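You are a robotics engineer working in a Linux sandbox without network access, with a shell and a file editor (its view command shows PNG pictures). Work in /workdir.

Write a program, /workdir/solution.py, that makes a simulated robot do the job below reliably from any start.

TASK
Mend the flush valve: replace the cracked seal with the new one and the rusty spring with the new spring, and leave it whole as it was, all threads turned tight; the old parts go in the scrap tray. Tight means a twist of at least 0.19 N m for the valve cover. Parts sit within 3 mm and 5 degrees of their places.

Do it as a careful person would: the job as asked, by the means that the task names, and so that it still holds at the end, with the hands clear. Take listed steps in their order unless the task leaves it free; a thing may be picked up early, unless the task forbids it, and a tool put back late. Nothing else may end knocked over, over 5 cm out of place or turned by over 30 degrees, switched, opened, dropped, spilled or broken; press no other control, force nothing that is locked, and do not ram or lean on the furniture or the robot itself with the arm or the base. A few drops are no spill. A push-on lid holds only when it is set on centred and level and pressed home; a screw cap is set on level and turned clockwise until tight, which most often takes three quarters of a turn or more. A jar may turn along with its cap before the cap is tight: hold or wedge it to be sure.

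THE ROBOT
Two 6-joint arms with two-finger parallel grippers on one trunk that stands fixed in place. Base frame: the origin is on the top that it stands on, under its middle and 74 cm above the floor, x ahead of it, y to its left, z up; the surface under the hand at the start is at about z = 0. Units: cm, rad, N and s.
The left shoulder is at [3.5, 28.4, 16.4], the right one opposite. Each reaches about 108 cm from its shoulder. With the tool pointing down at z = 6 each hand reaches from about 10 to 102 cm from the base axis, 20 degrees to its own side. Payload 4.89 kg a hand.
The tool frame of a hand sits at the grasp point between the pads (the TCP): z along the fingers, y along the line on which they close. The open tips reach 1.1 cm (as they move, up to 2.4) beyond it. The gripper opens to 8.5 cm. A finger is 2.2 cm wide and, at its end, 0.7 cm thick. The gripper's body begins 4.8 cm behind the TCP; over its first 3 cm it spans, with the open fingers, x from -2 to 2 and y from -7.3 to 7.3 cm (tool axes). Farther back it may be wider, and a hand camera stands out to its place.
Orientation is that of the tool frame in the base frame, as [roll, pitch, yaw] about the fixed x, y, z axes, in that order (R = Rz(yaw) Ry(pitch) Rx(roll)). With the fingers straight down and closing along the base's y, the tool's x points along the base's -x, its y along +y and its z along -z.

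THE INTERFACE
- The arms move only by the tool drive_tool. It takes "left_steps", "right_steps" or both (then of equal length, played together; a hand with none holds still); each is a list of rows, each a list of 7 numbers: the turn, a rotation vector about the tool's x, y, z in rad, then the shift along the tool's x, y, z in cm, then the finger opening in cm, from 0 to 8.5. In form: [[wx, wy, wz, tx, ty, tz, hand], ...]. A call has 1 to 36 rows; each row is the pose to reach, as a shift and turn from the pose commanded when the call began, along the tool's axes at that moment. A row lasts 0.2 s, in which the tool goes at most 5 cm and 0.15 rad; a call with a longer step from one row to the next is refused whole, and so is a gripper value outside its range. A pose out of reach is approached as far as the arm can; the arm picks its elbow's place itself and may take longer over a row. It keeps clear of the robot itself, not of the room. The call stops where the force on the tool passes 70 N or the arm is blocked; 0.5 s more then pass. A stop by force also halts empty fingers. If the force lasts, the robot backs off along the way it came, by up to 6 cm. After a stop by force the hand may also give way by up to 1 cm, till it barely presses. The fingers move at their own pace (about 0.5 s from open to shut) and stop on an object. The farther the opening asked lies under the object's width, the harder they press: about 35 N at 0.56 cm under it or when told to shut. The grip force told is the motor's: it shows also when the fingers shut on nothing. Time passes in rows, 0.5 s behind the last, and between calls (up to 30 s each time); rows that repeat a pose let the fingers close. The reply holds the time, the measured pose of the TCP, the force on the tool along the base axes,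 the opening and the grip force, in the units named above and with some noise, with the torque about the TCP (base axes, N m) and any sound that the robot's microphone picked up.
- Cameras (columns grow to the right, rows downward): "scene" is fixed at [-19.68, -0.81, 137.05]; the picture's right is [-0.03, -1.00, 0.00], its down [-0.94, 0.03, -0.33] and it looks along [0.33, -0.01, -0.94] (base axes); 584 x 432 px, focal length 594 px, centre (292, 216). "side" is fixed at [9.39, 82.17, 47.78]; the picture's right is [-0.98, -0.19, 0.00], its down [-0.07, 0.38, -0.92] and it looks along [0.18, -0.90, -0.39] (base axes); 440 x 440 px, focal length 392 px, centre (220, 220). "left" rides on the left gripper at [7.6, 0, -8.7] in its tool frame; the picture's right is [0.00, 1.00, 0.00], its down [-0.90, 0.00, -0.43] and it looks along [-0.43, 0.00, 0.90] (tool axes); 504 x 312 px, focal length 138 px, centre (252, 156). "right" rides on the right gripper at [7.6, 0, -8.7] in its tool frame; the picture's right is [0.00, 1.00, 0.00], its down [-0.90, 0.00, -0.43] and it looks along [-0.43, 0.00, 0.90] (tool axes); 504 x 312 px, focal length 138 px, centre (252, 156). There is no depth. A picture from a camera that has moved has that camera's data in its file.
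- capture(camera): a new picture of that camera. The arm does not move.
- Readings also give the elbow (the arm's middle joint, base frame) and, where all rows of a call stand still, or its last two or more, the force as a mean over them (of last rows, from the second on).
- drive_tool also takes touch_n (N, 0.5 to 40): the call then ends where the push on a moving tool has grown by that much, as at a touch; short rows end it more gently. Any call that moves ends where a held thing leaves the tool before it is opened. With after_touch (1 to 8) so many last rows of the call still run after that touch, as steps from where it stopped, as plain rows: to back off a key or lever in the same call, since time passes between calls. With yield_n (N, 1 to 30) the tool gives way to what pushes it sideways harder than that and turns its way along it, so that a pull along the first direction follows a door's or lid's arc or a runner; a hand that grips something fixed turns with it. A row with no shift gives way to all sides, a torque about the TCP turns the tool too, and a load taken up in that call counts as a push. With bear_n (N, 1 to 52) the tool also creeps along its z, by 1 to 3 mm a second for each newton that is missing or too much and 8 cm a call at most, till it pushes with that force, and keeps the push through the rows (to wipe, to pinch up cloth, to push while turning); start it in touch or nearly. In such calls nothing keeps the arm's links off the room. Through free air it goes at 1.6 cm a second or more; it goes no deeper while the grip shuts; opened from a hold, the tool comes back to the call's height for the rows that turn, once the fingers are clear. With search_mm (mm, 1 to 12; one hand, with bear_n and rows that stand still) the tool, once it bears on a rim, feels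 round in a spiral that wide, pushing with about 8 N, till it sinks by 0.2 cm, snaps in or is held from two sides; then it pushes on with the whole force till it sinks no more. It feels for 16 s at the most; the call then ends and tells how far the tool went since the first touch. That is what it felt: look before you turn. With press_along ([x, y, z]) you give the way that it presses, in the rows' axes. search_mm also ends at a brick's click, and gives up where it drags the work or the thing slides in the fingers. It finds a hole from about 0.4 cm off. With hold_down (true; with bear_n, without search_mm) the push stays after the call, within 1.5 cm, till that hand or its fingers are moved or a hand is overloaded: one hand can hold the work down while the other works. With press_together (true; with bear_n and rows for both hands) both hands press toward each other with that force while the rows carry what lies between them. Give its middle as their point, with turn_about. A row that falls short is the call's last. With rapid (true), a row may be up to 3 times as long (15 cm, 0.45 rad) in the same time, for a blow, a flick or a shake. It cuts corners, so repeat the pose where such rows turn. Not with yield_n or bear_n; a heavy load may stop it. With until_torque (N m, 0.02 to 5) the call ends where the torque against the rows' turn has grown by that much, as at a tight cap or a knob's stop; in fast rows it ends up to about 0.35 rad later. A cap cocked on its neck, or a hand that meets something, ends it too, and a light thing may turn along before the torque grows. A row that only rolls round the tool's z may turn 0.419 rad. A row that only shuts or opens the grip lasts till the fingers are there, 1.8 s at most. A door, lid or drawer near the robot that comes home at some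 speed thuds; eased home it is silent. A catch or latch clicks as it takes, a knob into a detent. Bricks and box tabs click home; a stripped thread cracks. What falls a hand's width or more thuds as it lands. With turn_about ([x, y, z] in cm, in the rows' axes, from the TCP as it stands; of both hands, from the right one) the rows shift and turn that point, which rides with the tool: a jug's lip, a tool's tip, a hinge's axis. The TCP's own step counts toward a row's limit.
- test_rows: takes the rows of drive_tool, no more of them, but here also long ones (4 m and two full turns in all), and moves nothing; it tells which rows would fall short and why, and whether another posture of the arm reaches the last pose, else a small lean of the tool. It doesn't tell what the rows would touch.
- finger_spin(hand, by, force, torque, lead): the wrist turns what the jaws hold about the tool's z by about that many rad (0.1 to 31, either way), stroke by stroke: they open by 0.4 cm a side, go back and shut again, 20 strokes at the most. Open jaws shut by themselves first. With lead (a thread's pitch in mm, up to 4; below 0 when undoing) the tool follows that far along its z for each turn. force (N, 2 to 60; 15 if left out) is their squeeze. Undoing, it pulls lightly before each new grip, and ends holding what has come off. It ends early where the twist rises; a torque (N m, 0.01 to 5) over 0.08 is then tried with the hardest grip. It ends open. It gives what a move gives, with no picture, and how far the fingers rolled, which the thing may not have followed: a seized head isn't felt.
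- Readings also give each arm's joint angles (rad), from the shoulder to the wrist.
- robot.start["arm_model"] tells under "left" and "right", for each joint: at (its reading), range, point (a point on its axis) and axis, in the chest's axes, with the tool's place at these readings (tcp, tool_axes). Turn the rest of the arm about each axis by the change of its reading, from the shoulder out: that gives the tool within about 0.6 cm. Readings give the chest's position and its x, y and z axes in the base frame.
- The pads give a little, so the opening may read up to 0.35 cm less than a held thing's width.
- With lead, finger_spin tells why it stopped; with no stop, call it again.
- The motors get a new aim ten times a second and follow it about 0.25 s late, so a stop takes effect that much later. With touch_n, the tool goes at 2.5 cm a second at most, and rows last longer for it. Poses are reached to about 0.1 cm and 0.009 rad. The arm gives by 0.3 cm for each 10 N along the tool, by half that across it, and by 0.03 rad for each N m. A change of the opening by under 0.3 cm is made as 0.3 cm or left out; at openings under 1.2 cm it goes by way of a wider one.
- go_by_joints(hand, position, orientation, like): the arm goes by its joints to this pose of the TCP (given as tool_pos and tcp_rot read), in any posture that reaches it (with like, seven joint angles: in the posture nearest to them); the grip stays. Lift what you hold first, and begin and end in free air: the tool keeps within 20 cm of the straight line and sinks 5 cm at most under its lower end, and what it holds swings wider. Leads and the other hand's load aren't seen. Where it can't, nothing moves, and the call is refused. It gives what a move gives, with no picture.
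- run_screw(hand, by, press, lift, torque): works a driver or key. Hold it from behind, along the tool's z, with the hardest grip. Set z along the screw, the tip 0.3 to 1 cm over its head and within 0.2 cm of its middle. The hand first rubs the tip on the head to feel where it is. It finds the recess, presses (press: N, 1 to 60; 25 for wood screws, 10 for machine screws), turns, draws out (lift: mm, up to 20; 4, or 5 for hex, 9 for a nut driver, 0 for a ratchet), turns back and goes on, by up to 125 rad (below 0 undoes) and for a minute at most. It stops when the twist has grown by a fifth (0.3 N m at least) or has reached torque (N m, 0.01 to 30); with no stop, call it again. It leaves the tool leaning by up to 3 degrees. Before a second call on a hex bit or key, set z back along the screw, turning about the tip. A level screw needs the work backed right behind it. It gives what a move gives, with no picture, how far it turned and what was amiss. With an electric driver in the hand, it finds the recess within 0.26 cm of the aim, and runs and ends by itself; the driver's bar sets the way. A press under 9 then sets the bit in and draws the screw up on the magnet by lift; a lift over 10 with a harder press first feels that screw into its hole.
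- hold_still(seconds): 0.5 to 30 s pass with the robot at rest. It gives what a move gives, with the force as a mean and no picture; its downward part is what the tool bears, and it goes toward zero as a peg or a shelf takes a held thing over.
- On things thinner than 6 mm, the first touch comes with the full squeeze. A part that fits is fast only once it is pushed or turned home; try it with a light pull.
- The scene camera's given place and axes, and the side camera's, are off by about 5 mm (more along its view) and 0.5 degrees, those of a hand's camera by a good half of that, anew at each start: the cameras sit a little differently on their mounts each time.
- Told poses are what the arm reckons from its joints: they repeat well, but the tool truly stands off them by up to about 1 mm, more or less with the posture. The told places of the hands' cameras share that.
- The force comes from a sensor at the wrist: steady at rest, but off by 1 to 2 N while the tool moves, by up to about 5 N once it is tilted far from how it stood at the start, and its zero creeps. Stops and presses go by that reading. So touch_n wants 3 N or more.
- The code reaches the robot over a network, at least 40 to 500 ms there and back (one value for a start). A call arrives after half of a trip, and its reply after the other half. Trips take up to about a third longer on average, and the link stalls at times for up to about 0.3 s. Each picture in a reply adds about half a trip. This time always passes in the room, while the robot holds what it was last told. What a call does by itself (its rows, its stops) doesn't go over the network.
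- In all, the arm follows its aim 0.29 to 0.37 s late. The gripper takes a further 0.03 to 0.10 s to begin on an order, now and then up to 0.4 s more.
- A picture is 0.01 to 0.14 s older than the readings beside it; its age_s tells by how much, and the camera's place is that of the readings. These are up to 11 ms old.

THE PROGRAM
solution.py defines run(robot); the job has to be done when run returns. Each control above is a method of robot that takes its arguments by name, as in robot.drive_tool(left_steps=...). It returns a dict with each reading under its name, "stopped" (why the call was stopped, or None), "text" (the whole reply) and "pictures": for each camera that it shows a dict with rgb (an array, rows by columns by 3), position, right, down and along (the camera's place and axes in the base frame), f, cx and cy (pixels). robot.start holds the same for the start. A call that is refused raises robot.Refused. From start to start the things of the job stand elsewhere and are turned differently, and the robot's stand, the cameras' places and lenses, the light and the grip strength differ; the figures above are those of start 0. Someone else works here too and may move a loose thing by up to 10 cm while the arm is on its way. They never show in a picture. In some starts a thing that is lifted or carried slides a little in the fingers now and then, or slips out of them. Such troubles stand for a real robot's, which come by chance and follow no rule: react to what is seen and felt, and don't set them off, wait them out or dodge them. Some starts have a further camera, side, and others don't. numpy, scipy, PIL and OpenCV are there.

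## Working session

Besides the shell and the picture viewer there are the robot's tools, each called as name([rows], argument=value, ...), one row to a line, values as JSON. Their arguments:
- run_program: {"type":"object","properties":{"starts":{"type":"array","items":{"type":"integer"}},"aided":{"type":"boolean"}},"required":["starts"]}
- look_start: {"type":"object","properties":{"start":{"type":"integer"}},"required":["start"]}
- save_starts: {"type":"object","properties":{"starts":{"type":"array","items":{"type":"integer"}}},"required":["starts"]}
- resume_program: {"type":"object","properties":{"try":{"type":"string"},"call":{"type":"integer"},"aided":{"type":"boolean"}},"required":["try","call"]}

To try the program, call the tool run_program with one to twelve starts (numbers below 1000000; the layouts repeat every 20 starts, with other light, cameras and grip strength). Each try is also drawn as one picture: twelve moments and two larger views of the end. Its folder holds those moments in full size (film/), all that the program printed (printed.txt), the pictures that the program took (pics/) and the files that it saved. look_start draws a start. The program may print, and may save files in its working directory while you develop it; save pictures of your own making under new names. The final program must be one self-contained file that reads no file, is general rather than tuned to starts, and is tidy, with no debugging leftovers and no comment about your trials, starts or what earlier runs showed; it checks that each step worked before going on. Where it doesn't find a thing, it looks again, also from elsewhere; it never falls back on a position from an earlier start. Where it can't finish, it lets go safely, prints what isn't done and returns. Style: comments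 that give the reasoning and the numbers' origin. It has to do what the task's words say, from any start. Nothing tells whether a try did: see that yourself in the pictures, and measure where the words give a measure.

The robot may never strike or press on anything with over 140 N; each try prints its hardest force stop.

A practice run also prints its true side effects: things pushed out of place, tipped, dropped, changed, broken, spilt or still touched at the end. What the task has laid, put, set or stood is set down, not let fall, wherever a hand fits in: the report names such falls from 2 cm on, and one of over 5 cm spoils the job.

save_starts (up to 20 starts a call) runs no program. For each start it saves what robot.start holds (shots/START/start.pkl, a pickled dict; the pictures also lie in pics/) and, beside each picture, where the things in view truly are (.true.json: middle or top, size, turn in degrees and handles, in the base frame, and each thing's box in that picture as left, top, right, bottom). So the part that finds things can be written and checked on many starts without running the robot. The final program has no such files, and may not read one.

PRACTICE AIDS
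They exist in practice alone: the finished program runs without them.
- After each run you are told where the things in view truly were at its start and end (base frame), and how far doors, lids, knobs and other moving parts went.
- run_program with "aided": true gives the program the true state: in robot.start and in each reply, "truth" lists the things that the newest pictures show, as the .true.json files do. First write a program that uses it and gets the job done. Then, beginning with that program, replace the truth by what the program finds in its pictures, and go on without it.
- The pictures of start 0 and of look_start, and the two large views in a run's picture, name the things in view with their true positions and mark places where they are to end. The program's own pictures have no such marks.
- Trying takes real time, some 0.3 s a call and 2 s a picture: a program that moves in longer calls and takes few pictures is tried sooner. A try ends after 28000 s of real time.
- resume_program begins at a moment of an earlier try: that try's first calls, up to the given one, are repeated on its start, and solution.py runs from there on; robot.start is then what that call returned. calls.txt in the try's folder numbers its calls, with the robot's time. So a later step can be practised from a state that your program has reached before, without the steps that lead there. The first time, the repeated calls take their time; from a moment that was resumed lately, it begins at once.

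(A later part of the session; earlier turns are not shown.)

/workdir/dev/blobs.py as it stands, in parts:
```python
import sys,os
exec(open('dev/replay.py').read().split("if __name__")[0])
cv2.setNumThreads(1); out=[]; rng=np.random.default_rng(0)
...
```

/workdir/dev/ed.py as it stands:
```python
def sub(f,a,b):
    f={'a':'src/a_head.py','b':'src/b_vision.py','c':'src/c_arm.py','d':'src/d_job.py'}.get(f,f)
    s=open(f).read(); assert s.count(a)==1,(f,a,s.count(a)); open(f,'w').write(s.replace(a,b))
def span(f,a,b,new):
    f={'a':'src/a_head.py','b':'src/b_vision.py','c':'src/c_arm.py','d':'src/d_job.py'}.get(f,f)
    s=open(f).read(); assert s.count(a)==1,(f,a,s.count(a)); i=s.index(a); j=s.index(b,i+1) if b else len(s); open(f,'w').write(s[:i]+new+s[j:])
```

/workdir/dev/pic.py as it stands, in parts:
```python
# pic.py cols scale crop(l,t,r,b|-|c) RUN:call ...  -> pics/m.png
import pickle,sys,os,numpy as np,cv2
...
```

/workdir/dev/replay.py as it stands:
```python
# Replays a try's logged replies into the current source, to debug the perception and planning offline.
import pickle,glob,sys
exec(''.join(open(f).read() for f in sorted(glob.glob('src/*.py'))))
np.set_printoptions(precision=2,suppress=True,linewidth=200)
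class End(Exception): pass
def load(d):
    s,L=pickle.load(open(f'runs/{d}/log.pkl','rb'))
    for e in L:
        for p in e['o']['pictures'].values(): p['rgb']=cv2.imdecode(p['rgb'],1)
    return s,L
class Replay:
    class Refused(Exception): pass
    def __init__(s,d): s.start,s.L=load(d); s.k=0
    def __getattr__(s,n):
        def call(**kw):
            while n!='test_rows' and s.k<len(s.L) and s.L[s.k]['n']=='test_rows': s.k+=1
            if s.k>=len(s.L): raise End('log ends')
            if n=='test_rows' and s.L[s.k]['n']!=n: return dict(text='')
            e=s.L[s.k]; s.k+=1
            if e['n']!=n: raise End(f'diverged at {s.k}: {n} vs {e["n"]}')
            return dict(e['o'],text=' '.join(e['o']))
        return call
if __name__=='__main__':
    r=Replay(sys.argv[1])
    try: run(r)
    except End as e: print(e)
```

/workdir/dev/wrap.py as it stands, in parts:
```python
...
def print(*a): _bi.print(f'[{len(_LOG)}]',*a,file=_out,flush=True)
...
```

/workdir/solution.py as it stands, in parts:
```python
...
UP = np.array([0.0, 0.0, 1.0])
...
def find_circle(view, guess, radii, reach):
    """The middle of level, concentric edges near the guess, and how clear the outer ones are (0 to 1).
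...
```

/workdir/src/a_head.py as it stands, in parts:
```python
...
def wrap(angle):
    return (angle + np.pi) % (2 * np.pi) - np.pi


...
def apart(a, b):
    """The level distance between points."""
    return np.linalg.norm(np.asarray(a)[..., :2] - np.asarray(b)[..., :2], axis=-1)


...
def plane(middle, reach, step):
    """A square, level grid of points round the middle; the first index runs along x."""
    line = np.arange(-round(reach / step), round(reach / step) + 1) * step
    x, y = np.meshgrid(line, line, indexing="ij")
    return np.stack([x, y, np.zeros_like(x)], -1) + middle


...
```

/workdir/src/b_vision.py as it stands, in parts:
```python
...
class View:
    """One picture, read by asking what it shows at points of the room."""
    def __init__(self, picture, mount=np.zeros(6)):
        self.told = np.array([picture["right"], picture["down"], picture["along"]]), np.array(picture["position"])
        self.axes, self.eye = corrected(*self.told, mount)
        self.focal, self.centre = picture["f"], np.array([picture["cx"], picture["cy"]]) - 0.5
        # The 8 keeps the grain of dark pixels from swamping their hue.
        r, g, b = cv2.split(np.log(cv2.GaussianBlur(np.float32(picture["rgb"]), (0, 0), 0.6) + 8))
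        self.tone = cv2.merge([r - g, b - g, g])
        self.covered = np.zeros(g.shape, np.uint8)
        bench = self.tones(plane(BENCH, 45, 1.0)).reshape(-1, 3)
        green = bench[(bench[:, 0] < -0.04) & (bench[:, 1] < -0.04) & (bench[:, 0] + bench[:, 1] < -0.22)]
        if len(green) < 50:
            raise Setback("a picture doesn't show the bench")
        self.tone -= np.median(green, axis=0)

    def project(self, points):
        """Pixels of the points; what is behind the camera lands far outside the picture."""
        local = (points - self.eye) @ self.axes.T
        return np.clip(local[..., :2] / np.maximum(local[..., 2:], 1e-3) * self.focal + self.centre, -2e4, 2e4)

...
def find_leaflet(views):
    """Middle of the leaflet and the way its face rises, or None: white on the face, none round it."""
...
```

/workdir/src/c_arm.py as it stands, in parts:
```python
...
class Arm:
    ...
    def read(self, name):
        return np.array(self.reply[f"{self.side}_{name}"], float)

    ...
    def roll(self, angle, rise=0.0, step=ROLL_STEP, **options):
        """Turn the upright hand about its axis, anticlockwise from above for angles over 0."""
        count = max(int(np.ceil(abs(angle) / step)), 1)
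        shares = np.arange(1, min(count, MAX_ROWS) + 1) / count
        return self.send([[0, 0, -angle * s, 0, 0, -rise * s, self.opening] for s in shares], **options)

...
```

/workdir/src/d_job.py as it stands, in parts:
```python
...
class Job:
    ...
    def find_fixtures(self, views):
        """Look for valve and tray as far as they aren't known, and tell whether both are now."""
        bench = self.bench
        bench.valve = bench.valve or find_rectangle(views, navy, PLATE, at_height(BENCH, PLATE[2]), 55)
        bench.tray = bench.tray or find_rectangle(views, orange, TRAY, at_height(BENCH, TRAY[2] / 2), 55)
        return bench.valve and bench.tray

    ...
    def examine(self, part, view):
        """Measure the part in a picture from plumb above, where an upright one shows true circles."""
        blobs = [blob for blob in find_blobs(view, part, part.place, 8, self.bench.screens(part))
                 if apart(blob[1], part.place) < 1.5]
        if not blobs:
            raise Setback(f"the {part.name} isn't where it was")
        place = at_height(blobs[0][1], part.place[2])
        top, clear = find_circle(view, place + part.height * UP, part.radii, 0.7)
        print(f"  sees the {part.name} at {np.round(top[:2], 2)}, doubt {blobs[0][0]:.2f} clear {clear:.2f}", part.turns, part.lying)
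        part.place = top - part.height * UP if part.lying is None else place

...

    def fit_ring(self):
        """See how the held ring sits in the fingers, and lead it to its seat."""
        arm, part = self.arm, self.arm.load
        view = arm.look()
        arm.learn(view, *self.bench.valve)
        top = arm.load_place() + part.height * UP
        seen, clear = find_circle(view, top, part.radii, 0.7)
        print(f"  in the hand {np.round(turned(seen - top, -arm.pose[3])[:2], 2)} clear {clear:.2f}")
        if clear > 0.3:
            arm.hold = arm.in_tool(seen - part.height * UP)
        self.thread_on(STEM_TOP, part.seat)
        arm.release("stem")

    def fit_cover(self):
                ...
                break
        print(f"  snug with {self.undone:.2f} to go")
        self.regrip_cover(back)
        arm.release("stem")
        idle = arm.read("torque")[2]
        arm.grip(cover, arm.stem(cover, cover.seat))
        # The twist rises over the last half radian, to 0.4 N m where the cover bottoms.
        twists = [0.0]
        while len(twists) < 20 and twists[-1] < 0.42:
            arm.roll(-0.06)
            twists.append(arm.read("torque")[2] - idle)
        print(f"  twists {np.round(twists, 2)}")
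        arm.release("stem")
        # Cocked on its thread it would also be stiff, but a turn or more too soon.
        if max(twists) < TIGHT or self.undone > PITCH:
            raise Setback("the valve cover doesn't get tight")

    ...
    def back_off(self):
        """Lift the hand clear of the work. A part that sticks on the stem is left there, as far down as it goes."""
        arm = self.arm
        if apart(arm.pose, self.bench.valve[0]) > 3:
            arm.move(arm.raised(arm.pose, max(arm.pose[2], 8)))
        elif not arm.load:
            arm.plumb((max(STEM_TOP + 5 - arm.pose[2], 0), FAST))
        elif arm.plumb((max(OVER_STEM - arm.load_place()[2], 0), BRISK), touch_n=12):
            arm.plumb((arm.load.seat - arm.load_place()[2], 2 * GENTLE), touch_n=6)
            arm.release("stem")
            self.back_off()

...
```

```bash
cd /workdir; grep -H "Setback\|DROP\|Giving\|Error" runs/021_start*/log.txt | sed 's/runs.021_//;s/.log.txt//' | cut -c1-150; cat > dev/final.py <<'E'
# last truth of every part in aided tries
import pickle,sys,numpy as np
W={'new seal':9.0,'piston':10.2,'strainer':11.5,'new spring':13.0,'spring retainer':14.5,'valve cover':11.5,'push button':17.6}
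for d in sys.argv[1:]:
    s,L=pickle.load(open(d+'/log.pkl','rb')); T={t['name']:t for t in s['truth']}; c=np.array(T['valve cover']['centre'][:2]); K={}
    for k,e in enumerate(L,1):
        for t in e['o'].get('truth',[]): T[t['name']]=t; K[t['name']]=k
    print(d[-8:],' '.join(f"{n.split()[-1][:4]} {np.linalg.norm(T[n]['centre'][:2]-c):.2f}/{T[n]['centre'][2]-z:+.1f}/{T[n]['tilt']}" for n,z in W.items()),'|',[(np.round(np.subtract(T[n]['centre'],T['scrap']['top']),1).tolist(),T[n]['tilt']) for n in('cracked seal','rusty spring')])
E
python dev/final.py runs/021* runs/020*
```

```text
start48:[146] Setback: the new seal has slipped out of the fingers.
start48:[156] Setback: the right hand has no room to grip the new seal.
start48:[177] Setback: the right hand has no room to grip the new seal.
start48:[327] Setback: the valve cover isn't where it was.
start52:[156] Setback: the left hand has no room to grip the new seal.
start66:[81] Setback: the rusty spring has slipped out of the fingers.
start69:[248] Setback: the hand met something on its way down to the valve cover.
start72:[156] Setback: the left hand has no room to grip the new seal.
start72:[284] Setback: the valve cover has slipped out of the fingers.
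start72:[310] Setback: the valve cover has slipped out of the fingers.
_start48 seal 0.00/+0.0/180 pist 0.00/+0.0/0 stra 0.10/+0.0/0 spri 0.00/+0.0/0 reta 0.00/+0.0/0 cove 0.00/+0.0/0 butt 0.00/+0.0/0 | [([-0.2, 1.9, 0.5], 0), ([0.0, -3.6, 1.0], 0)]
_start52 seal 0.10/+0.0/0 pist 0.10/+0.0/0 stra 0.10/+0.0/0 spri 0.10/+0.0/0 reta 0.10/+0.0/0 cove 0.00/+0.0/0 butt 0.00/+0.0/0 | [([0.3, -0.7, 0.5], 0), ([0.2, 3.8, 1.0], 0)]
_start59 seal 0.00/+0.0/0 pist 0.10/+0.0/0 stra 0.00/+0.0/0 spri 0.00/+0.0/0 reta 0.10/+0.0/0 cove 0.00/+0.0/0 butt 0.00/+0.0/0 | [([0.2, 2.8, 0.5], 0), ([0.2, -3.8, 1.0], 0)]
_start60 seal 0.10/+0.0/0 pist 0.10/+0.0/0 stra 0.10/+0.0/0 spri 0.20/+0.0/0 reta 0.00/+0.0/0 cove 0.00/+0.0/0 butt 0.00/+0.0/0 | [([-0.1, 1.0, 0.5], 0), ([-0.3, -3.6, 1.0], 0)]
_start61 seal 0.00/+0.0/0 pist 0.10/+0.0/0 stra 0.10/+0.0/0 spri 0.00/+0.0/0 reta 0.10/+0.0/0 cove 0.00/+0.0/0 butt 0.00/+0.0/0 | [([-0.3, 1.0, 0.5], 0), ([0.0, -3.5, 1.0], 0)]
_start62 seal 0.10/+0.0/0 pist 0.10/+0.0/0 stra 0.00/+0.0/0 spri 0.00/+0.0/0 reta 0.10/+0.0/0 cove 0.00/+0.0/0 butt 0.00/+0.0/0 | [([0.2, 0.5, 0.5], 0), ([0.2, -4.1, 1.0], 0)]
_start65 seal 0.00/+0.0/0 pist 0.10/+0.0/0 stra 0.10/+0.0/0 spri 0.10/+0.0/0 reta 0.10/+0.0/0 cove 0.00/+0.0/0 butt 0.00/+0.0/0 | [([-0.4, 2.1, 0.5], 0), ([0.0, -3.7, 1.0], 0)]
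_start66 seal 0.10/+0.0/0 pist 0.10/+0.0/0 stra 0.10/+0.0/0 spri 0.10/+0.0/0 reta 0.10/+0.0/0 cove 0.00/+0.0/0 butt 0.00/+0.0/0 | [([-0.3, 1.0, 0.5], 0), ([0.0, -3.4, 1.0], 0)]
_start69 seal 0.10/+0.0/0 pist 0.10/+0.0/0 stra 0.10/+0.0/0 spri 0.10/+0.0/0 reta 0.10/+0.0/0 cove 0.00/+0.0/0 butt 0.00/+0.0/0 | [([0.2, 0.5, 0.5], 0), ([0.3, -3.7, 1.0], 0)]
_start72 seal 0.10/+0.0/0 pist 0.10/+0.0/0 stra 0.10/+0.0/0 spri 0.00/+0.0/0 reta 0.10/+0.0/0 cove 0.00/+0.0/0 butt 0.00/+0.0/0 | [([0.2, -0.8, 0.5], 0), ([0.2, 3.9, 1.0], 0)]
_start74 seal 0.00/+0.0/0 pist 0.10/+0.0/0 stra 0.10/+0.0/0 spri 0.10/+0.0/0 reta 0.10/+0.0/0 cove 0.00/+0.0/0 butt 0.00/+0.1/0 | [([0.2, -2.6, 0.5], 0), ([0.4, 4.0, 1.0], 0)]
_start75 seal 0.10/+0.0/0 pist 0.00/+0.0/0 stra 0.10/+0.0/0 spri 0.10/+0.0/0 reta 0.10/+0.0/0 cove 0.00/+0.0/0 butt 0.00/+0.0/0 | [([-0.3, -1.0, 0.5], 0), ([0.0, 4.0, 1.0], 0)]
_start30 seal 0.10/+0.0/0 pist 0.10/+0.0/0 stra 0.10/+0.0/0 spri 0.10/+0.0/0 reta 0.00/+0.0/0 cove 0.00/+0.0/0 butt 0.00/+0.0/0 | [([-0.3, 1.0, 0.5], 0), ([-0.3, -3.6, 1.0], 0)]
_start40 seal 0.00/+0.0/0 pist 0.10/+0.0/0 stra 0.10/+0.0/0 spri 0.00/+0.0/0 reta 0.00/+0.0/0 cove 0.00/+0.0/0 butt 0.00/+0.0/0 | [([-0.1, 2.0, 0.5], 0), ([-0.1, -3.6, 1.0], 0)]
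_start43 seal 0.10/+0.0/0 pist 0.10/+0.0/0 stra 0.00/+0.0/0 spri 0.10/+0.0/0 reta 0.00/+0.0/0 cove 0.00/+0.0/0 butt 0.00/+0.0/0 | [([0.0, 0.8, 0.5], 0), ([0.0, -3.7, 1.0], 0)]
_start44 seal 0.00/+0.0/0 pist 0.10/+0.0/0 stra 0.10/+0.0/0 spri 0.20/+0.0/0 reta 0.10/+0.0/0 cove 0.00/+0.0/0 butt 0.00/+0.0/0 | [([-0.3, 2.3, 0.5], 0), ([-0.3, -3.6, 1.0], 0)]
_start47 seal 0.10/+0.0/0 pist 0.10/+0.0/0 stra 0.10/+0.0/0 spri 0.20/+0.0/0 reta 0.10/+0.0/0 cove 0.00/+0.0/0 butt 0.00/+0.0/0 | [([0.2, 0.5, 0.5], 0), ([0.2, -4.0, 1.0], 0)]
_start48 seal 0.00/+0.0/0 pist 0.00/+0.0/0 stra 0.10/+0.0/0 spri 0.10/+0.0/0 reta 0.00/+0.0/0 cove 0.00/+0.0/0 butt 0.00/+0.0/0 | [([-0.3, 1.0, 0.5], 0), ([-0.2, -3.7, 1.0], 0)]
_start51 seal 0.00/+0.0/0 pist 0.00/+0.0/0 stra 0.10/+0.0/0 spri 0.22/+0.0/0 reta 0.00/+0.0/0 cove 0.00/+0.0/0 butt 0.00/+0.0/0 | [([0.0, 1.0, 0.5], 0), ([-0.1, -3.5, 1.0], 0)]
_start52 seal 41.40/-8.5/0 pist 15.32/-9.5/0 stra 13.80/-10.9/0 spri 27.32/-12.0/0 reta 13.76/-14.0/0 cove 26.25/-7.3/0 butt 14.00/-16.4/0 | [([0.2, -0.7, 0.5], 0), ([0.2, 4.0, 1.0], 0)]
_start53 seal 0.00/+0.0/0 pist 0.00/+0.0/0 stra 0.10/+0.0/0 spri 0.10/+0.0/0 reta 0.00/+0.0/0 cove 0.00/+0.0/0 butt 0.00/+0.0/0 | [([-0.1, 0.8, 0.5], 0), ([0.0, -3.8, 1.0], 0)]
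_start56 seal 0.10/+0.0/0 pist 0.00/+0.0/0 stra 0.10/+0.0/0 spri 0.00/+0.0/0 reta 0.10/+0.0/0 cove 0.00/+0.0/0 butt 0.00/+0.0/0 | [([0.0, -2.5, 0.5], 0), ([-0.4, 2.9, 1.0], 0)]
_start57 seal 0.00/+0.0/0 pist 0.10/+0.0/0 stra 0.10/+0.0/0 spri 0.20/+0.0/0 reta 0.00/+0.0/0 cove 0.00/+0.0/0 butt 0.00/+0.0/0 | [([0.2, -1.7, 0.5], 0), ([0.2, 4.0, 1.0], 0)]
_start58 seal 0.10/+0.0/0 pist 0.10/+0.0/0 stra 0.10/+0.0/0 spri 0.10/+0.0/0 reta 0.10/+0.0/0 cove 0.00/+0.0/0 butt 0.00/+0.0/0 | [([0.0, 2.3, 0.5], 0), ([0.3, -4.1, 1.0], 0)]
```

```bash
cd /workdir && cat > /tmp/v1.py <<'E'
import sys,os
exec(open('dev/replay.py').read().split("if __name__")[0])
best={}
for d in sorted(glob.glob('runs/01[2-9]*')+glob.glob('runs/02*')):
    if not os.path.exists(d+'/log.pkl'): continue
    s,L=pickle.load(open(d+'/log.pkl','rb'))
    for k,e in enumerate(L,1):
        if e['n']!='capture' or e['kw']['camera'] not in('left','right'): continue
        p=list(e['o']['pictures'].values())[0]
        for t in e['o'].get('truth',[]):
            if t['name'] in('new seal','piston','strainer','spring retainer','new spring') and (t['centre'][2]<3 or 'fit_ring' in e['st'] and t['centre'][2]>18):
                key=(t['name'],int(round(t['tilt']/90))); dist=np.linalg.norm(np.subtract(p['position'],t['centre']))+2*apart(p['position'],t['centre'])
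                if dist<best.get(key,(99,))[0]: best[key]=(dist,d,k,p,t)
rows=[]
for n in('new seal','piston','strainer','spring retainer','new spring'):
    row=[]
    for q in(0,1,2):
        if (n,q) not in best: row.append(np.zeros((201,201,3),np.uint8)); continue
        dist,d,k,p,t=best[n,q]; p=dict(p,rgb=cv2.imdecode(p['rgb'],1)); print(n,q,d[5:],k,round(dist))
        v=View(p); row.append(cv2.remap(p['rgb'],np.float32(v.project(plane(np.array(t['centre']),2.5,0.025))),None,cv2.INTER_CUBIC))
    rows.append(np.vstack(row))
cv2.imwrite('pics/m.png',np.hstack(rows)[...,::-1])
E
timeout 500 python /tmp/v1.py
```

```text
new seal 0 019_start28 148 14
new seal 1 017_start8 134 14
new seal 2 021_start48 230 14
piston 0 020_start30 192 13
piston 1 017_start14 734 15
piston 2 019_start46 239 14
strainer 0 021_start66 216 14
strainer 2 019_start30 227 14
spring retainer 0 018_start33 225 14
spring retainer 2 019_start46 302 14
new spring 0 017_start0 208 13
new spring 1 017_start9 122 16
new spring 2 017_start9 258 16
```

View /workdir/pics/m.png

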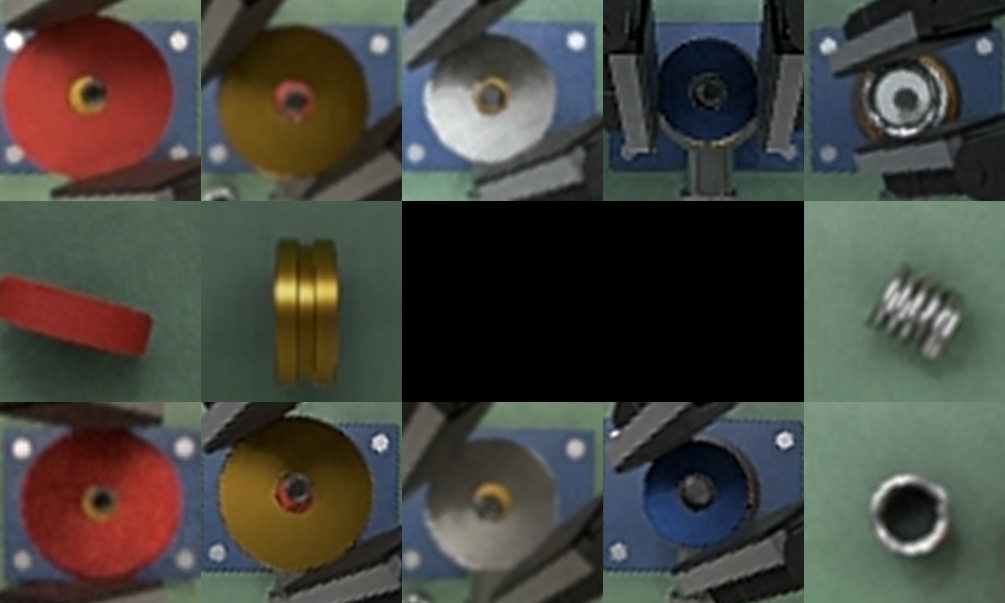

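```bash
cd /workdir && python dev/show.py 021_start69 245 250 cover | cut -c1-190; python dev/show.py 021_start72 281 312 cover | grep -v "settle\|capture" | cut -c1-190;  python dev/show.py 021_start48 144 148 "new seal" | cut -c1-190; grep "sees the new seal" runs/021_start48/log.txt; grep -h "twists\|snug" runs/021*/log.txt | cut -c1-150 | head -12
```

```text
245 471s settle/set_fingers  (34.06 -33.25 14.56) y-1.57 F(-0.3 0.1 0.5) T(-0.02 -0.04 0.01) g 6.9 0.1   valve cov(34.0 -41.0 4.2)48
246 capture right attempt/fetch/pick_up/look valve cov(34.0 -41.0 4.2)48
247 474s pick_up/move  (34.01 -40.86 11.76) y-1.57 F(-0.2 0.4 0.0) T(-0.07 -0.03 0.01) g 6.9 0.1   valve cov(27.0 -40.7 4.2)48
248 476s pick_up/move touch_n=4 (34.09 -40.86 9.31) y-1.57 F(-0.1 0.1 1.6) T(-0.03 0.04 0.01) g 6.94 0.8 STOP row 9: touch  valve cov(27.0 -40.7 4.2)48
249 477s back_off/move  (34.09 -40.86 9.32) y-1.57 F(-0.4 0.0 1.0) T(-0.02 0.02 0.02) g 6.94 0.8   valve cov(27.0 -40.7 4.2)48
281 481s grip/set_fingers  (31.95 -20.10 6.54) y-2.10 F(-0.7 0.2 1.6) T(0.00 -0.04 0.03) g 5.61 35.9   valve cov(32.0 -20.1 4.2)77
282 482s pick_up/move  (32.01 -20.14 11.72) y-2.10 F(0.0 0.0 -2.3) T(-0.01 -0.02 0.00) g 5.58 35.4   valve cov(32.0 -20.1 9.3)77
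284 484s approach/move  (32.03 -20.13 28.10) y-2.10 F(-0.2 -0.4 0.1) T(0.06 -0.04 0.00) g 0.0 28.9 STOP row 4: the held thing left the tool  valve cov(38.9 -21.4 2.8)78
285 485s release/set_fingers  (32.03 -20.13 28.09) y-2.10 F(-0.1 -0.5 -0.2) T(0.06 -0.04 -0.01) g 6.97 0.1   valve cov(38.9 -21.4 2.8)78
286 486s back_off/move  (32.03 -20.13 28.09) y-2.10 F(-0.1 -0.3 0.0) T(0.04 -0.04 0.00) g 6.97 0.1   valve cov(38.9 -21.4 2.8)78
288 488s approach/move  (34.03 -12.73 25.32) y-1.83 F(0.1 0.0 0.5) T(-0.02 0.01 0.03) g 8.53 0.0   valve cov(38.9 -21.4 2.8)78
292 492s approach/move  (40.38 -13.57 16.29) y-1.83 F(-0.2 0.1 0.1) T(-0.01 -0.04 0.01) g 8.53 0.1   valve cov(38.9 -21.4 2.8)78
296 497s approach/move  (46.09 -23.18 11.85) y2.91 F(0.2 -0.3 0.3) T(0.05 0.02 0.01) g 7.92 0.1   valve cov(38.9 -21.4 2.8)78
299 500s pick_up/move  (38.75 -21.19 8.91) y2.91 F(0.5 0.3 0.3) T(-0.05 0.06 0.00) g 7.92 0.0   valve cov(38.9 -21.4 2.8)78
300 503s pick_up/move touch_n=4 (38.69 -21.12 3.76) y2.91 F(-0.2 -0.4 0.6) T(0.05 -0.02 0.00) g 7.92 0.1   valve cov(38.9 -21.4 2.8)78
301 505s grip/set_fingers  (38.69 -21.11 3.77) y2.91 F(-0.2 0.1 0.4) T(0.00 -0.04 0.03) g 5.47 35.2   valve cov(39.0 -21.2 2.8)77
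302 506s pick_up/move  (38.70 -21.16 8.96) y2.91 F(0.5 0.0 -1.7) T(0.01 0.09 -0.02) g 5.47 36.3   valve cov(39.1 -21.3 8.0)77
304 508s approach/move  (36.00 -15.97 7.76) y3.14 F(0.0 0.2 -1.9) T(-0.04 0.00 0.01) g 5.47 35.8   valve cov(36.3 -16.0 6.8)90
305 512s lower_onto/plumb touch_n=3.5 (36.00 -16.00 3.85) y3.14 F(0.0 -0.1 -1.4) T(0.00 0.04 0.02) g 5.47 35.8 STOP row 16: touch  valve cov(36.4 -16.0 2.8)90
306 513s release/set_fingers  (36.00 -16.00 3.85) y3.14 F(0.0 0.0 0.7) T(-0.01 0.00 0.02) g 7.92 0.0   valve cov(36.4 -16.3 2.8)90
307 516s tip_over/move  (36.89 -16.02 8.15) y-3.14 F(1.0 -3.6 -2.3) T(0.20 0.30 -0.52) g 7.92 0.1   valve cov(36.4 -16.3 2.8)90
308 519s tip_over/move touch_n=4 (36.90 -16.02 3.29) y-3.14 F(1.0 -3.4 -1.1) T(0.21 0.19 -0.46) g 7.92 0.0   valve cov(36.4 -16.3 2.8)90
309 521s grip/set_fingers  (36.90 -16.04 3.31) y-3.14 F(1.0 -3.8 -0.7) T(0.19 0.16 -0.46) g 5.58 35.6   valve cov(36.3 -16.1 2.8)90
310 522s tip_over/move  (37.02 -15.88 7.68) y-3.14 F(1.4 0.2 24.9) T(0.32 0.50 -0.56) g 0.0 25.8 STOP row 5: the held thing left the tool  valve cov(36.0 -16.1 2.7)88
311 525s release/set_fingers  (37.04 -15.87 7.70) y-3.14 F(1.0 -3.3 -1.7) T(0.19 0.24 -0.46) g 7.89 0.1   valve cov(36.0 -16.0 2.7)88
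312 526s back_off/move  (36.91 -15.98 7.22) y3.13 F(0.7 -3.6 -0.8) T(0.23 0.10 -0.49) g 7.89 0.1   valve cov(36.0 -16.0 2.7)88
144 296s pick_up/move  (22.77 -14.58 5.20) y2.09 F(-0.2 0.2 -2.1) T(0.10 0.13 0.02) g 3.77 31.4   new seal(22.5 -14.1 3.1)114
146 299s approach/move  (21.57 -9.59 25.65) y3.04 F(-0.8 -0.5 -0.8) T(0.06 0.03 -0.05) g 0.0 23.3 STOP row 14: the held thing left the tool {'heard': 'thud'} new seal(20.2 -6.0 1.4)-179
147 301s release/set_fingers  (21.57 -9.60 25.66) y3.04 F(-0.8 -0.7 -0.8) T(0.07 0.04 -0.08) g 5.23 0.0   new seal(20.2 -6.2 1.3)-179
148 302s back_off/move  (21.57 -9.60 25.66) y3.04 F(-0.9 -0.6 -0.8) T(0.07 0.02 -0.06) g 5.23 0.0   new seal(20.2 -6.2 1.3)-179
[136]   sees the new seal at [ 21.45 -12.35], doubt -0.01 clear 0.79 0 None
[140]   sees the new seal at [ 21.46 -12.36], doubt -0.01 clear 0.83 0 None
[156]   sees the new seal at [20.17 -6.14], doubt 0.15 clear 0.79 0 None
[177]   sees the new seal at [20.25 -5.97], doubt 0.16 clear 0.80 0 None
[202]   sees the new seal at [20.37 -6.05], doubt 0.18 clear 0.80 0 None
[206]   sees the new seal at [20.35 -6.14], doubt 0.23 clear 0.83 0 None
[218]   sees the new seal at [35.9  24.36], doubt -0.04 clear 0.80 0 None
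[222]   sees the new seal at [35.88 24.26], doubt -0.05 clear 0.85 0 None
[368]   snug with 0.01 to go
[377]   twists [0.   0.33 0.38 0.36 0.64]
[305]   snug with 0.00 to go
[315]   twists [0.   0.3  0.35 0.35 0.38 0.72]
[275]   snug with 0.01 to go
[287]   twists [0.   0.28 0.33 0.36 0.36 0.34 0.15 0.59]
[304]   snug with 0.00 to go
[317]   twists [0.   0.27 0.27 0.32 0.35 0.39 0.14 0.18 0.96]
[274]   snug with 0.01 to go
[283]   twists [0.   0.3  0.33 0.33 0.7 ]
[273]   snug with 0.01 to go
[281]   twists [0.   0.29 0.34 0.65]
```

```bash
cd /workdir && python - <<'E'
import glob,re,numpy as np
m=[]
for f in sorted(glob.glob('runs/0*/log.txt')):
    t=open(f).read()
    for s in re.findall(r'twists \[([^\]]*)\]',t):
        v=np.array(s.split(),float); m.append((v.max(),f[5:16],v.tolist()))
m.sort(); print(len(m),np.percentile([x[0] for x in m],[0,10,50,90,100])); [print(x) for x in m[-4:]+m[:3]]
print(np.percentile([max(x[2][:-1]) for x in m],[0,5,25,50,75,100]))
E
cat dev/x2.py | head -30; grep -l -i "crack[s ']" runs/0*/printed.txt | head
```

```text
50 [0.47  0.586 0.715 0.963 1.17 ]
(np.float64(1.0), '021_start74', [0.0, 0.29, 0.29, 0.35, 1.0])
(np.float64(1.03), '018_start14', [0.0, 0.34, 0.36, 0.35, 1.03])
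(np.float64(1.09), '018_start33', [0.0, 0.3, 0.33, 0.34, 0.35, 1.09])
(np.float64(1.17), '021_start75', [0.0, 0.29, 0.32, 0.33, 0.36, 0.34, 0.39, 1.17])
(np.float64(0.47), '020_start57', [0.0, 0.32, 0.35, 0.36, 0.47])
(np.float64(0.53), '020_start58', [0.0, 0.34, 0.35, 0.53])
(np.float64(0.53), '021_start66', [0.0, 0.33, 0.34, 0.53])
[0.32 0.34 0.35 0.36 0.37 0.41]

def run(robot):
    def go(a,g,n=1,rise=0,**k): return robot.drive_tool(right_steps=[[0,0,a*i/n,0,0,-rise*i/n,g] for i in range(1,n+1)],**k)
    key="right joints allow a turn about the tool's z of"
    for _ in range(5):
        o=go(3.6,0,18,bear_n=4,until_torque=0.15)
        go(0,0)
        if o['stopped']: break
        go(0,6.9); go(-3.6,6.9,9); go(0,0)
    go(0,6.9); o=go(0,6.9); b=4.0-o[key][0] if key in o else 1.0
    go(-b,6.9,9); go(0,0)
    for _ in range(30):
        o=go(0.04,0)
        if o.get('heard'): break
    go(0,6.9); go(0,0); go(1.2,0,3); go(0,6.9); go(0,0)
    for _ in range(12): go(-0.04,0)
```

save_starts(starts=[200,201,202,203,204,205,206,207,208,209,210,211,212,213,214,215,216,217,218,219])

```text
shots/200: start.pkl, pics/000_scene.true.json, pics/000_right.true.json, pics/000_left.true.json, pics/000_side.true.json
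shots/201: start.pkl, pics/000_scene.true.json, pics/000_right.true.json, pics/000_left.true.json, pics/000_side.true.json
shots/202: start.pkl, pics/000_scene.true.json, pics/000_right.true.json, pics/000_left.true.json, pics/000_side.true.json
shots/203: start.pkl, pics/000_scene.true.json, pics/000_right.true.json, pics/000_left.true.json, pics/000_side.true.json
shots/204: start.pkl, pics/000_scene.true.json, pics/000_right.true.json, pics/000_left.true.json, pics/000_side.true.json
shots/205: start.pkl, pics/000_scene.true.json, pics/000_right.true.json, pics/000_left.true.json, pics/000_side.true.json
shots/206: start.pkl, pics/000_scene.true.json, pics/000_right.true.json, pics/000_left.true.json, pics/000_side.true.json
shots/207: start.pkl, pics/000_scene.true.json, pics/000_right.true.json, pics/000_left.true.json, pics/000_side.true.json
shots/208: start.pkl, pics/000_scene.true.json, pics/000_right.true.json, pics/000_left.true.json, pics/000_side.true.json
shots/209: start.pkl, pics/000_scene.true.json, pics/000_right.true.json, pics/000_left.true.json, pics/000_side.true.json
shots/210: start.pkl, pics/000_scene.true.json, pics/000_right.true.json, pics/000_left.true.json, pics/000_side.true.json
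shots/211: start.pkl, pics/000_scene.true.json, pics/000_right.true.json, pics/000_left.true.json, pics/000_side.true.json
shots/212: start.pkl, pics/000_scene.true.json, pics/000_right.true.json, pics/000_left.true.json, pics/000_side.true.json
shots/213: start.pkl, pics/000_scene.true.json, pics/000_right.true.json, pics/000_left.true.json, pics/000_side.true.json
shots/214: start.pkl, pics/000_scene.true.json, pics/000_right.true.json, pics/000_left.true.json, pics/000_side.true.json
shots/215: start.pkl, pics/000_scene.true.json, pics/000_right.true.json, pics/000_left.true.json, pics/000_side.true.json
shots/216: start.pkl, pics/000_scene.true.json, pics/000_right.true.json, pics/000_left.true.json, pics/000_side.true.json
shots/217: start.pkl, pics/000_scene.true.json, pics/000_right.true.json, pics/000_left.true.json, pics/000_side.true.json
shots/218: start.pkl, pics/000_scene.true.json, pics/000_right.true.json, pics/000_left.true.json, pics/000_side.true.json
shots/219: start.pkl, pics/000_scene.true.json, pics/000_right.true.json, pics/000_left.true.json, pics/000_side.true.json
```

```bash
cd /workdir && cat > /tmp/e.py <<'E'
exec(open('dev/ed.py').read())
sub('d','''        if apart(arm.pose, self.bench.valve[0]) > 3:''','''        if not self.bench.valve or apart(arm.pose, self.bench.valve[0]) > 3:''')
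sub('d','''        while len(twists) < 20 and twists[-1] < 0.42:
            arm.roll(-0.06)''','''        while len(twists) < 30 and twists[-1] < 0.42:
            arm.roll(-0.04)''')
E
python /tmp/e.py; cat > dev/starts.py <<'E'
import sys,json,os
exec(open('dev/replay.py').read().split("if __name__")[0])
cv2.setNumThreads(1)
class R: pass
for k in range(int(sys.argv[1]),int(sys.argv[2])):
    if not os.path.exists(f'shots/{k}'): continue
    r=R(); r.start=pickle.load(open(f'shots/{k}/start.pkl','rb')); T={}
    for f in glob.glob(f'shots/{k}/pics/*.true.json'): T.update({t['name']:t for t in json.load(open(f))['things']})
    j=Job(r); b=j.bench; V=[]
    for name,read in (("scene",View),("right",j.arm.view),("left",j.idle.view)):
        with suppress(Setback): V.append(read(r.start['pictures'][name]))
    lf=find_leaflet(V); j.find_fixtures(V)
    e=lambda a,t:None if not a else round(float(apart(a[0],t)),1)
    print(k,len(V),'valve',e(b.valve,T['valve cover']['centre']),'tray',e(b.tray,T['scrap']['top']),'leaf',(e(lf,T['leaflet']['centre']),lf and round(np.degrees(wrap(lf[1]-np.radians(T['leaflet']['yaw']+90))))) if 'leaflet' in T else ('n/a',lf),'mean',r.start['pictures']['right']['rgb'].mean().round())
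E
(timeout 500 python dev/starts.py 200 210 > /tmp/s1.txt &); timeout 500 python dev/starts.py 210 220 > /tmp/s2.txt; sleep 3; cat /tmp/s1.txt /tmp/s2.txt
```

```text
200 3 valve 0.5 tray 0.7 leaf (2.6, 0) mean 111.0
201 3 valve 0.2 tray 0.2 leaf (1.8, -1) mean 96.0
202 3 valve 0.2 tray 0.2 leaf (2.0, 0) mean 84.0
203 3 valve 0.7 tray 0.9 leaf (1.9, 0) mean 107.0
204 3 valve 0.3 tray 0.3 leaf (2.6, 0) mean 76.0
205 3 valve 1.2 tray 1.2 leaf (1.6, -1) mean 103.0
206 3 valve 0.2 tray 0.7 leaf (2.2, 0) mean 112.0
207 3 valve 0.5 tray 0.5 leaf (2.0, 1) mean 86.0
208 3 valve 0.9 tray 0.5 leaf (2.3, 0) mean 90.0
209 3 valve 0.2 tray 0.8 leaf (2.9, 1) mean 83.0
210 3 valve 0.3 tray 0.2 leaf (1.9, 1) mean 95.0
211 3 valve 0.3 tray 0.2 leaf (2.3, 0) mean 96.0
212 3 valve 0.5 tray 0.6 leaf (2.1, 1) mean 75.0
213 3 valve 0.7 tray 1.8 leaf (1.7, 1) mean 86.0
214 3 valve 0.2 tray 0.2 leaf (2.4, 0) mean 93.0
215 3 valve 0.6 tray 1.2 leaf (2.3, 0) mean 103.0
216 3 valve 0.6 tray 2.0 leaf ('n/a', (array([-15.,   8.,   0.]), np.float64(3.141592653589793))) mean 79.0
217 3 valve 0.5 tray 0.7 leaf (2.0, 1) mean 74.0
218 3 valve 2.6 tray 2.5 leaf (2.6, 0) mean 92.0
219 3 valve 0.7 tray 0.7 leaf (2.5, 0) mean 78.0
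```

```bash
cd /workdir && mkdir -p dev/src_debug && cp src/*.py dev/src_debug/ && sed -i '/^ *print(f\?"  /d' src/d_job.py && cat > /tmp/e.py <<'E'
exec(open('dev/ed.py').read())
sub('d','''        top, clear = find_circle(view, place + part.height * UP, part.radii, 0.7)
''','''        top, _ = find_circle(view, place + part.height * UP, part.radii, 0.7)
''')
E
python /tmp/e.py; cat src/*.py > solution.py; grep -n "print(" solution.py; python -m pyflakes solution.py 2>&1 | head; awk 'length>120{print FILENAME": "FNR": "length": "$0}' src/*.py | cut -c1-175
```

```text
982:                print(f"Setback: {setback}.")
1473:                print(f"Setback: {setback}.")
1522:                print(f"{self.arm.reply['time_s']:.0f} s: the {part.name} is {'in' if goal == 'tray' else 'on'} the {goal}.")
1536:                print(f"Setback: {setback}.")
1546:        print(f"Giving up: {reason}.")
1549:        print("Not done:", ", ".join(f"the {part.name} to the {goal}" for part, goal in job.steps))
1551:        print("The valve is mended.")
python3.13: No module named pyflakes
src/c_arm.py: 60: 131:                       for x, y, size, bottom, top in ((0, 77, (0, 14), 9, 24), (-3, 70, (0, 0), 9, 64), (6, 77, (28, 14), 64, 99))]
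src/c_arm.py: 251: 121:         slices = [(PAD, half, half + 0.8, tip), (1.4, half, half + 2.6, tip - 3.6), (2.0, half - 1, half + 3.4, tip - 6),
src/d_job.py: 71: 126:         """Places where the part seems to be, likeliest first. Other views speak for a place or, with bare mat, against it."""
src/d_job.py: 260: 122:         ends = {side: plane(at_height(middle + side * 6.5 * heading(yaw + np.pi / 2), 5.5), 0.6, 0.3) for side in (-1, 1)}
src/d_job.py: 497: 122:             choices = [[pose_for(place + z * UP, arm.hold, bearing, arm.pose[4]) for z in (4, 0)] for bearing in BEARINGS]
src/d_job.py: 520: 121:         stages = [(height + 2, TIP_FROM), (height / 2, TIP_FROM), (high, TIP_FROM), (high, TIP_TO), (length / 2, TIP_TO)]
src/d_job.py: 588: 121:                     arm.send([[0] * 6 + [arm.opening]] * 2, bear_n=7, search_mm=5, press_along=(-UP @ arm.axes).tolist())
src/d_job.py: 706: 123:                   if other is not part and other.where == "bench" and other.sure and apart(other.place, part.place) < span]
src/d_job.py: 779: 125:                 print(f"{self.arm.reply['time_s']:.0f} s: the {part.name} is {'in' if goal == 'tray' else 'on'} the {goal}.")
```

```bash
cd /workdir && python - <<'E'
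import glob,re,numpy as np,collections
D=collections.defaultdict(list); R=collections.defaultdict(list); H=collections.defaultdict(list); feels=collections.Counter()
for f in sorted(glob.glob('runs/01[7-9]*/log.txt')+glob.glob('runs/02*/log.txt')):
    pend=[]
    for l in open(f):
        pend.append(l)
        m=re.search(r's: the (.*) is (on|in) the (\w+)',l)
        if m:
            for p in pend:
                if q:=re.search(r'on the stem at (\S+) (\w+)',p): D[m[1]].append((float(q[1]),q[2]=='True',f[5:16]))
                if q:=re.search(r'rests at (\S+)',p): R[m[1]].append(float(q[1]))
                if q:=re.search(r'in the hand \[(.*)\] clear (\S+)',p): H[m[1]].append([*map(float,q[1].split()),float(q[2])])
                feels[m[1]]+='feels' in p
            pend=[]
np.set_printoptions(precision=2,suppress=True,linewidth=200)
for n,v in D.items(): print(n,len(v),np.percentile([x[0] for x in v],[0,5,50,95,100]),'untouched',sum(not x[1] for x in v),'feels',feels[n],[x for x in v if x[0]>0.25][:4])
for n,v in R.items(): print('rest',n,len(v),np.percentile(v,[0,5,50,95,100]))
for n,v in H.items(): print('hand',n,np.percentile(v,[0,50,100],axis=0).T.tolist())
E
```

```text
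new seal 50 [-0.04 -0.01  0.03  0.41  0.84] untouched 0 feels 20 [(0.34, True, '017_start3/'), (0.47, True, '017_start7/'), (0.26, True, '018_start14'), (0.84, True, '021_start60')]
piston 48 [-0.03 -0.01  0.01  0.17  0.3 ] untouched 1 feels 3 [(0.3, True, '017_start12'), (0.26, True, '021_start75')]
strainer 48 [-0.05 -0.03  0.01  0.05  0.05] untouched 6 feels 7 []
new spring 45 [-0.08 -0.03  0.01  0.06  0.46] untouched 0 feels 0 [(0.46, True, '017_start3/')]
spring retainer 45 [-0.04 -0.03  0.01  0.06  0.17] untouched 14 feels 14 []
valve cover 49 [0.   0.   0.05 6.65 6.96] untouched 4 feels 10 [(3.42, True, '017_start3/'), (6.96, True, '018_start21'), (6.85, True, '018_start21'), (6.71, True, '018_start21')]
push button 44 [-0.04 -0.01  0.18  0.24  0.27] untouched 41 feels 9 [(0.27, True, '021_start48')]
rest push button 59 [-0.12  0.01  0.07  0.17  0.79]
rest valve cover 69 [-2.76 -0.01  0.05  0.48  1.77]
rest spring retainer 53 [-0.06 -0.03  0.01  0.05  0.09]
rest rusty spring 53 [-0.12 -0.05  0.01  0.04  0.26]
rest strainer 50 [-0.06 -0.03  0.01  0.05  0.28]
rest piston 52 [-0.07 -0.01  0.03  0.06  0.1 ]
rest cracked seal 57 [-0.05 -0.02  0.04  0.1   1.69]
rest new seal 6 [-0.02 -0.01  0.03  0.6   0.78]
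hand new seal [[-0.15, 0.03, 0.16], [-0.12, -0.03, 0.12], [0.55, 0.59, 0.63]]
hand piston [[-0.09, 0.04, 0.14], [-0.08, -0.02, 0.11], [0.58, 0.625, 0.67]]
hand strainer [[-0.28, 0.08, 0.34], [-0.16, 0.01, 0.19], [0.29, 0.38, 0.47]]
hand new spring [[-0.12, -0.02, 0.14], [-0.12, -0.02, 0.12], [0.32, 0.55, 0.74]]
hand spring retainer [[-0.2, 0.02, 0.18], [-0.12, -0.01, 0.16], [0.41, 0.49, 0.55]]
```

```bash
cd /workdir && grep -B3 -A16 "at 6.96" runs/018_start21/log.txt | cut -c1-120; n=$(grep "at 6.96" runs/018_start21/log.txt | sed 's/\[\([0-9]*\)\].*/\1/'); python dev/show.py 018_start21 $((n-9)) $((n+1)) cover | cut -c1-180;  grep -B4 -A4 "at 0.84" runs/021_start60/log.txt | cut -c1-120; n=$(grep "at 0.84" runs/021_start60/log.txt | sed 's/\[\([0-9]*\)\].*/\1/'); python dev/show.py 021_start60 $((n-5)) $((n+7)) "new seal" | cut -c1-250
```

```text
[240]   sees the valve cover at [ 36.11 -27.79], doubt 0.19 clear 0.63 0 None
[244]   sees the valve cover at [ 36.12 -27.77], doubt 0.20 clear 0.64 0 None
[252]   feels
[255]   on the stem at 6.96 True
[257]   feels
[260]   on the stem at 6.85 True
[262]   feels
[265]   on the stem at 6.71 True
[267]   feels
[270]   on the stem at 6.56 True
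[272]   feels
[275]   on the stem at 6.52 True
[276] Setback: the valve cover doesn't go down the stem.
[280]   rests at -0.21
[286]   sees the valve cover at [ 36.14 -19.83], doubt 0.00 clear 0.65 2 None
[290]   sees the valve cover at [ 36.15 -19.84], doubt 0.00 clear 0.66 2 None
[297]   rests at 0.04
[303]   rests at 0.02
[309]   rests at -0.00
[314]   sees the valve cover at [ 36.04 -19.92], doubt 0.00 clear 0.42 0 None
246 473s _mv/move touch_n=4 (36.13 -27.76 6.57) y-1.83 F(-0.4 0.4 0.4) T(-0.08 -0.04 0.00) g 6.94 0.1   valve cov(36.2 -27.8 4.2)-59
247 475s grip/set_fingers  (36.13 -27.76 6.59) y-1.83 F(-0.9 0.4 0.2) T(-0.07 -0.08 -0.01) g 5.58 35.6   valve cov(36.1 -27.8 4.2)-59
248 476s _mv/move  (36.12 -27.76 11.76) y-1.83 F(0.0 0.2 -2.9) T(-0.04 0.01 -0.04) g 5.58 35.8   valve cov(36.1 -27.8 9.3)-59
250 481s _mv/move  (24.38 -4.89 25.64) y-1.05 F(-0.7 0.4 -1.1) T(-0.08 -0.12 -0.02) g 5.58 36.1   valve cov(24.4 -4.9 23.2)-14
251 482s settle/set_fingers  (24.39 -4.89 25.66) y-1.05 F(-0.8 0.1 -1.6) T(-0.04 -0.12 -0.01) g 5.58 36.0   valve cov(24.4 -4.9 23.2)-14
252 485s _mv/move touch_n=6 (24.32 -4.88 21.61) y-1.05 F(-0.7 0.2 -1.2) T(-0.07 -0.09 -0.01) g 5.58 35.8 STOP row 11: touch  valve cov(24.3 -4.9 19.2)-14
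253 502s fit_cover/thread_on bear_n=7 search_mm=5 (24.34 -4.68 21.45) y-1.11 F(-6.4 1.8 3.4) T(0.02 0.28 -0.03) g 5.44 33.1  {'the right tool went since the first touch': [0.02, 0.
254 503s thread_on/plumb touch_n=7 (24.37 -4.79 21.42) y-1.11 F(-3.7 0.2 0.4) T(-0.13 0.14 -0.01) g 5.44 32.6 STOP row 2: touch  valve cov(24.4 -4.8 19.2)-12
255 505s thread_on/plumb touch_n=7 (24.33 -4.75 21.43) y-1.11 F(-4.0 0.2 0.5) T(-0.15 0.13 -0.01) g 5.44 32.8 STOP row 2: touch  valve cov(24.4 -4.8 19.2)-12
256 506s thread_on/plumb touch_n=15 (24.34 -4.77 21.79) y-1.11 F(-6.0 0.4 -4.4) T(-0.12 0.26 -0.02) g 5.44 33.4   valve cov(24.4 -4.8 19.5)-12
[140]   sees the new seal at [  9.94 -20.9 ], doubt -0.01 clear 0.79 0 None
[144]   sees the new seal at [  9.98 -20.89], doubt -0.04 clear 0.83 0 None
[152]   in the hand [ 0.07 -0.06] clear 0.56
[154]   feels
[157]   on the stem at 0.84 True
[160]   feels
[162]   on the stem at 0.00 True
[164] 378 s: the new seal is on the stem.
[168]   sees the piston at [ 20.94 -20.96], doubt -0.05 clear 0.75 0 None
152 capture right attempt/fit_ring/look new seal(19.3 -0.1 19.6)-107
153 338s thread_on/move touch_n=6 (19.24 0.68 20.68) y-1.31 F(-0.3 0.6 2.0) T(0.13 0.05 0.06) g 3.72 39.8   new seal(19.4 -0.1 18.6)-107
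154 340s thread_on/plumb touch_n=6 (19.18 0.77 19.89) y-1.31 F(-0.9 1.1 2.1) T(0.15 0.07 0.04) g 3.72 39.9 STOP row 9: touch  new seal(19.4 0.0 17.8)-107
155 350s fit_ring/thread_on bear_n=7 search_mm=5 (19.13 0.75 13.19) y-1.31 F(-0.1 0.9 2.2) T(0.17 0.08 0.03) g 3.69 39.5  {'the right tool went since the first touch': [-0.06, 0.0, -6.7]} new seal(19.3 -0.1 11.1)-107
156 351s thread_on/plumb touch_n=7 (19.15 0.75 12.37) y-1.31 F(-0.5 1.2 1.3) T(0.16 0.02 0.03) g 3.69 39.2 STOP row 5: touch  new seal(19.3 -0.1 10.3)-107
157 353s thread_on/plumb touch_n=7 (19.13 0.75 11.91) y-1.31 F(-0.3 1.5 1.2) T(0.13 0.07 0.02) g 3.69 39.3 STOP row 3: touch  new seal(19.3 -0.1 9.9)-107
158 358s thread_on/plumb touch_n=15 (19.09 0.73 20.71) y-1.31 F(0.1 0.9 1.2) T(0.04 0.05 -0.02) g 3.69 39.4   new seal(19.3 -0.1 18.7)-107
159 359s thread_on/move touch_n=6 (19.23 0.76 20.66) y-1.31 F(-0.2 0.9 1.5) T(0.07 0.04 0.01) g 3.69 39.4   new seal(19.4 -0.1 18.6)-107
160 362s thread_on/plumb touch_n=6 (19.21 0.74 19.93) y-1.31 F(-0.6 0.9 2.0) T(0.16 0.08 0.03) g 3.69 39.4 STOP row 8: touch  new seal(19.4 -0.1 17.9)-107
161 372s fit_ring/thread_on bear_n=7 search_mm=5 (19.12 0.76 13.09) y-1.31 F(0.2 0.5 2.0) T(0.14 0.09 0.00) g 3.69 39.4  {'the right tool went since the first touch': [-0.08, 0.01, -6.83]} new seal(19.3 -0.1 11.0)-108
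162 375s thread_on/plumb touch_n=7 (19.10 0.74 11.07) y-1.31 F(0.0 1.2 2.6) T(0.18 0.06 0.04) g 3.69 39.6 STOP row 11: touch  new seal(19.3 -0.1 9.0)-108
163 376s release/set_fingers  (19.10 0.74 11.06) y-1.31 F(-0.3 0.5 2.1) T(0.15 0.04 0.05) g 5.21 0.0   new seal(19.3 -0.1 9.0)-108
164 378s back_off/plumb  (19.12 0.76 22.50) y-1.31 F(-0.3 0.5 1.8) T(0.09 0.03 0.03) g 5.17 0.1   new seal(19.3 -0.1 9.0)-108
```

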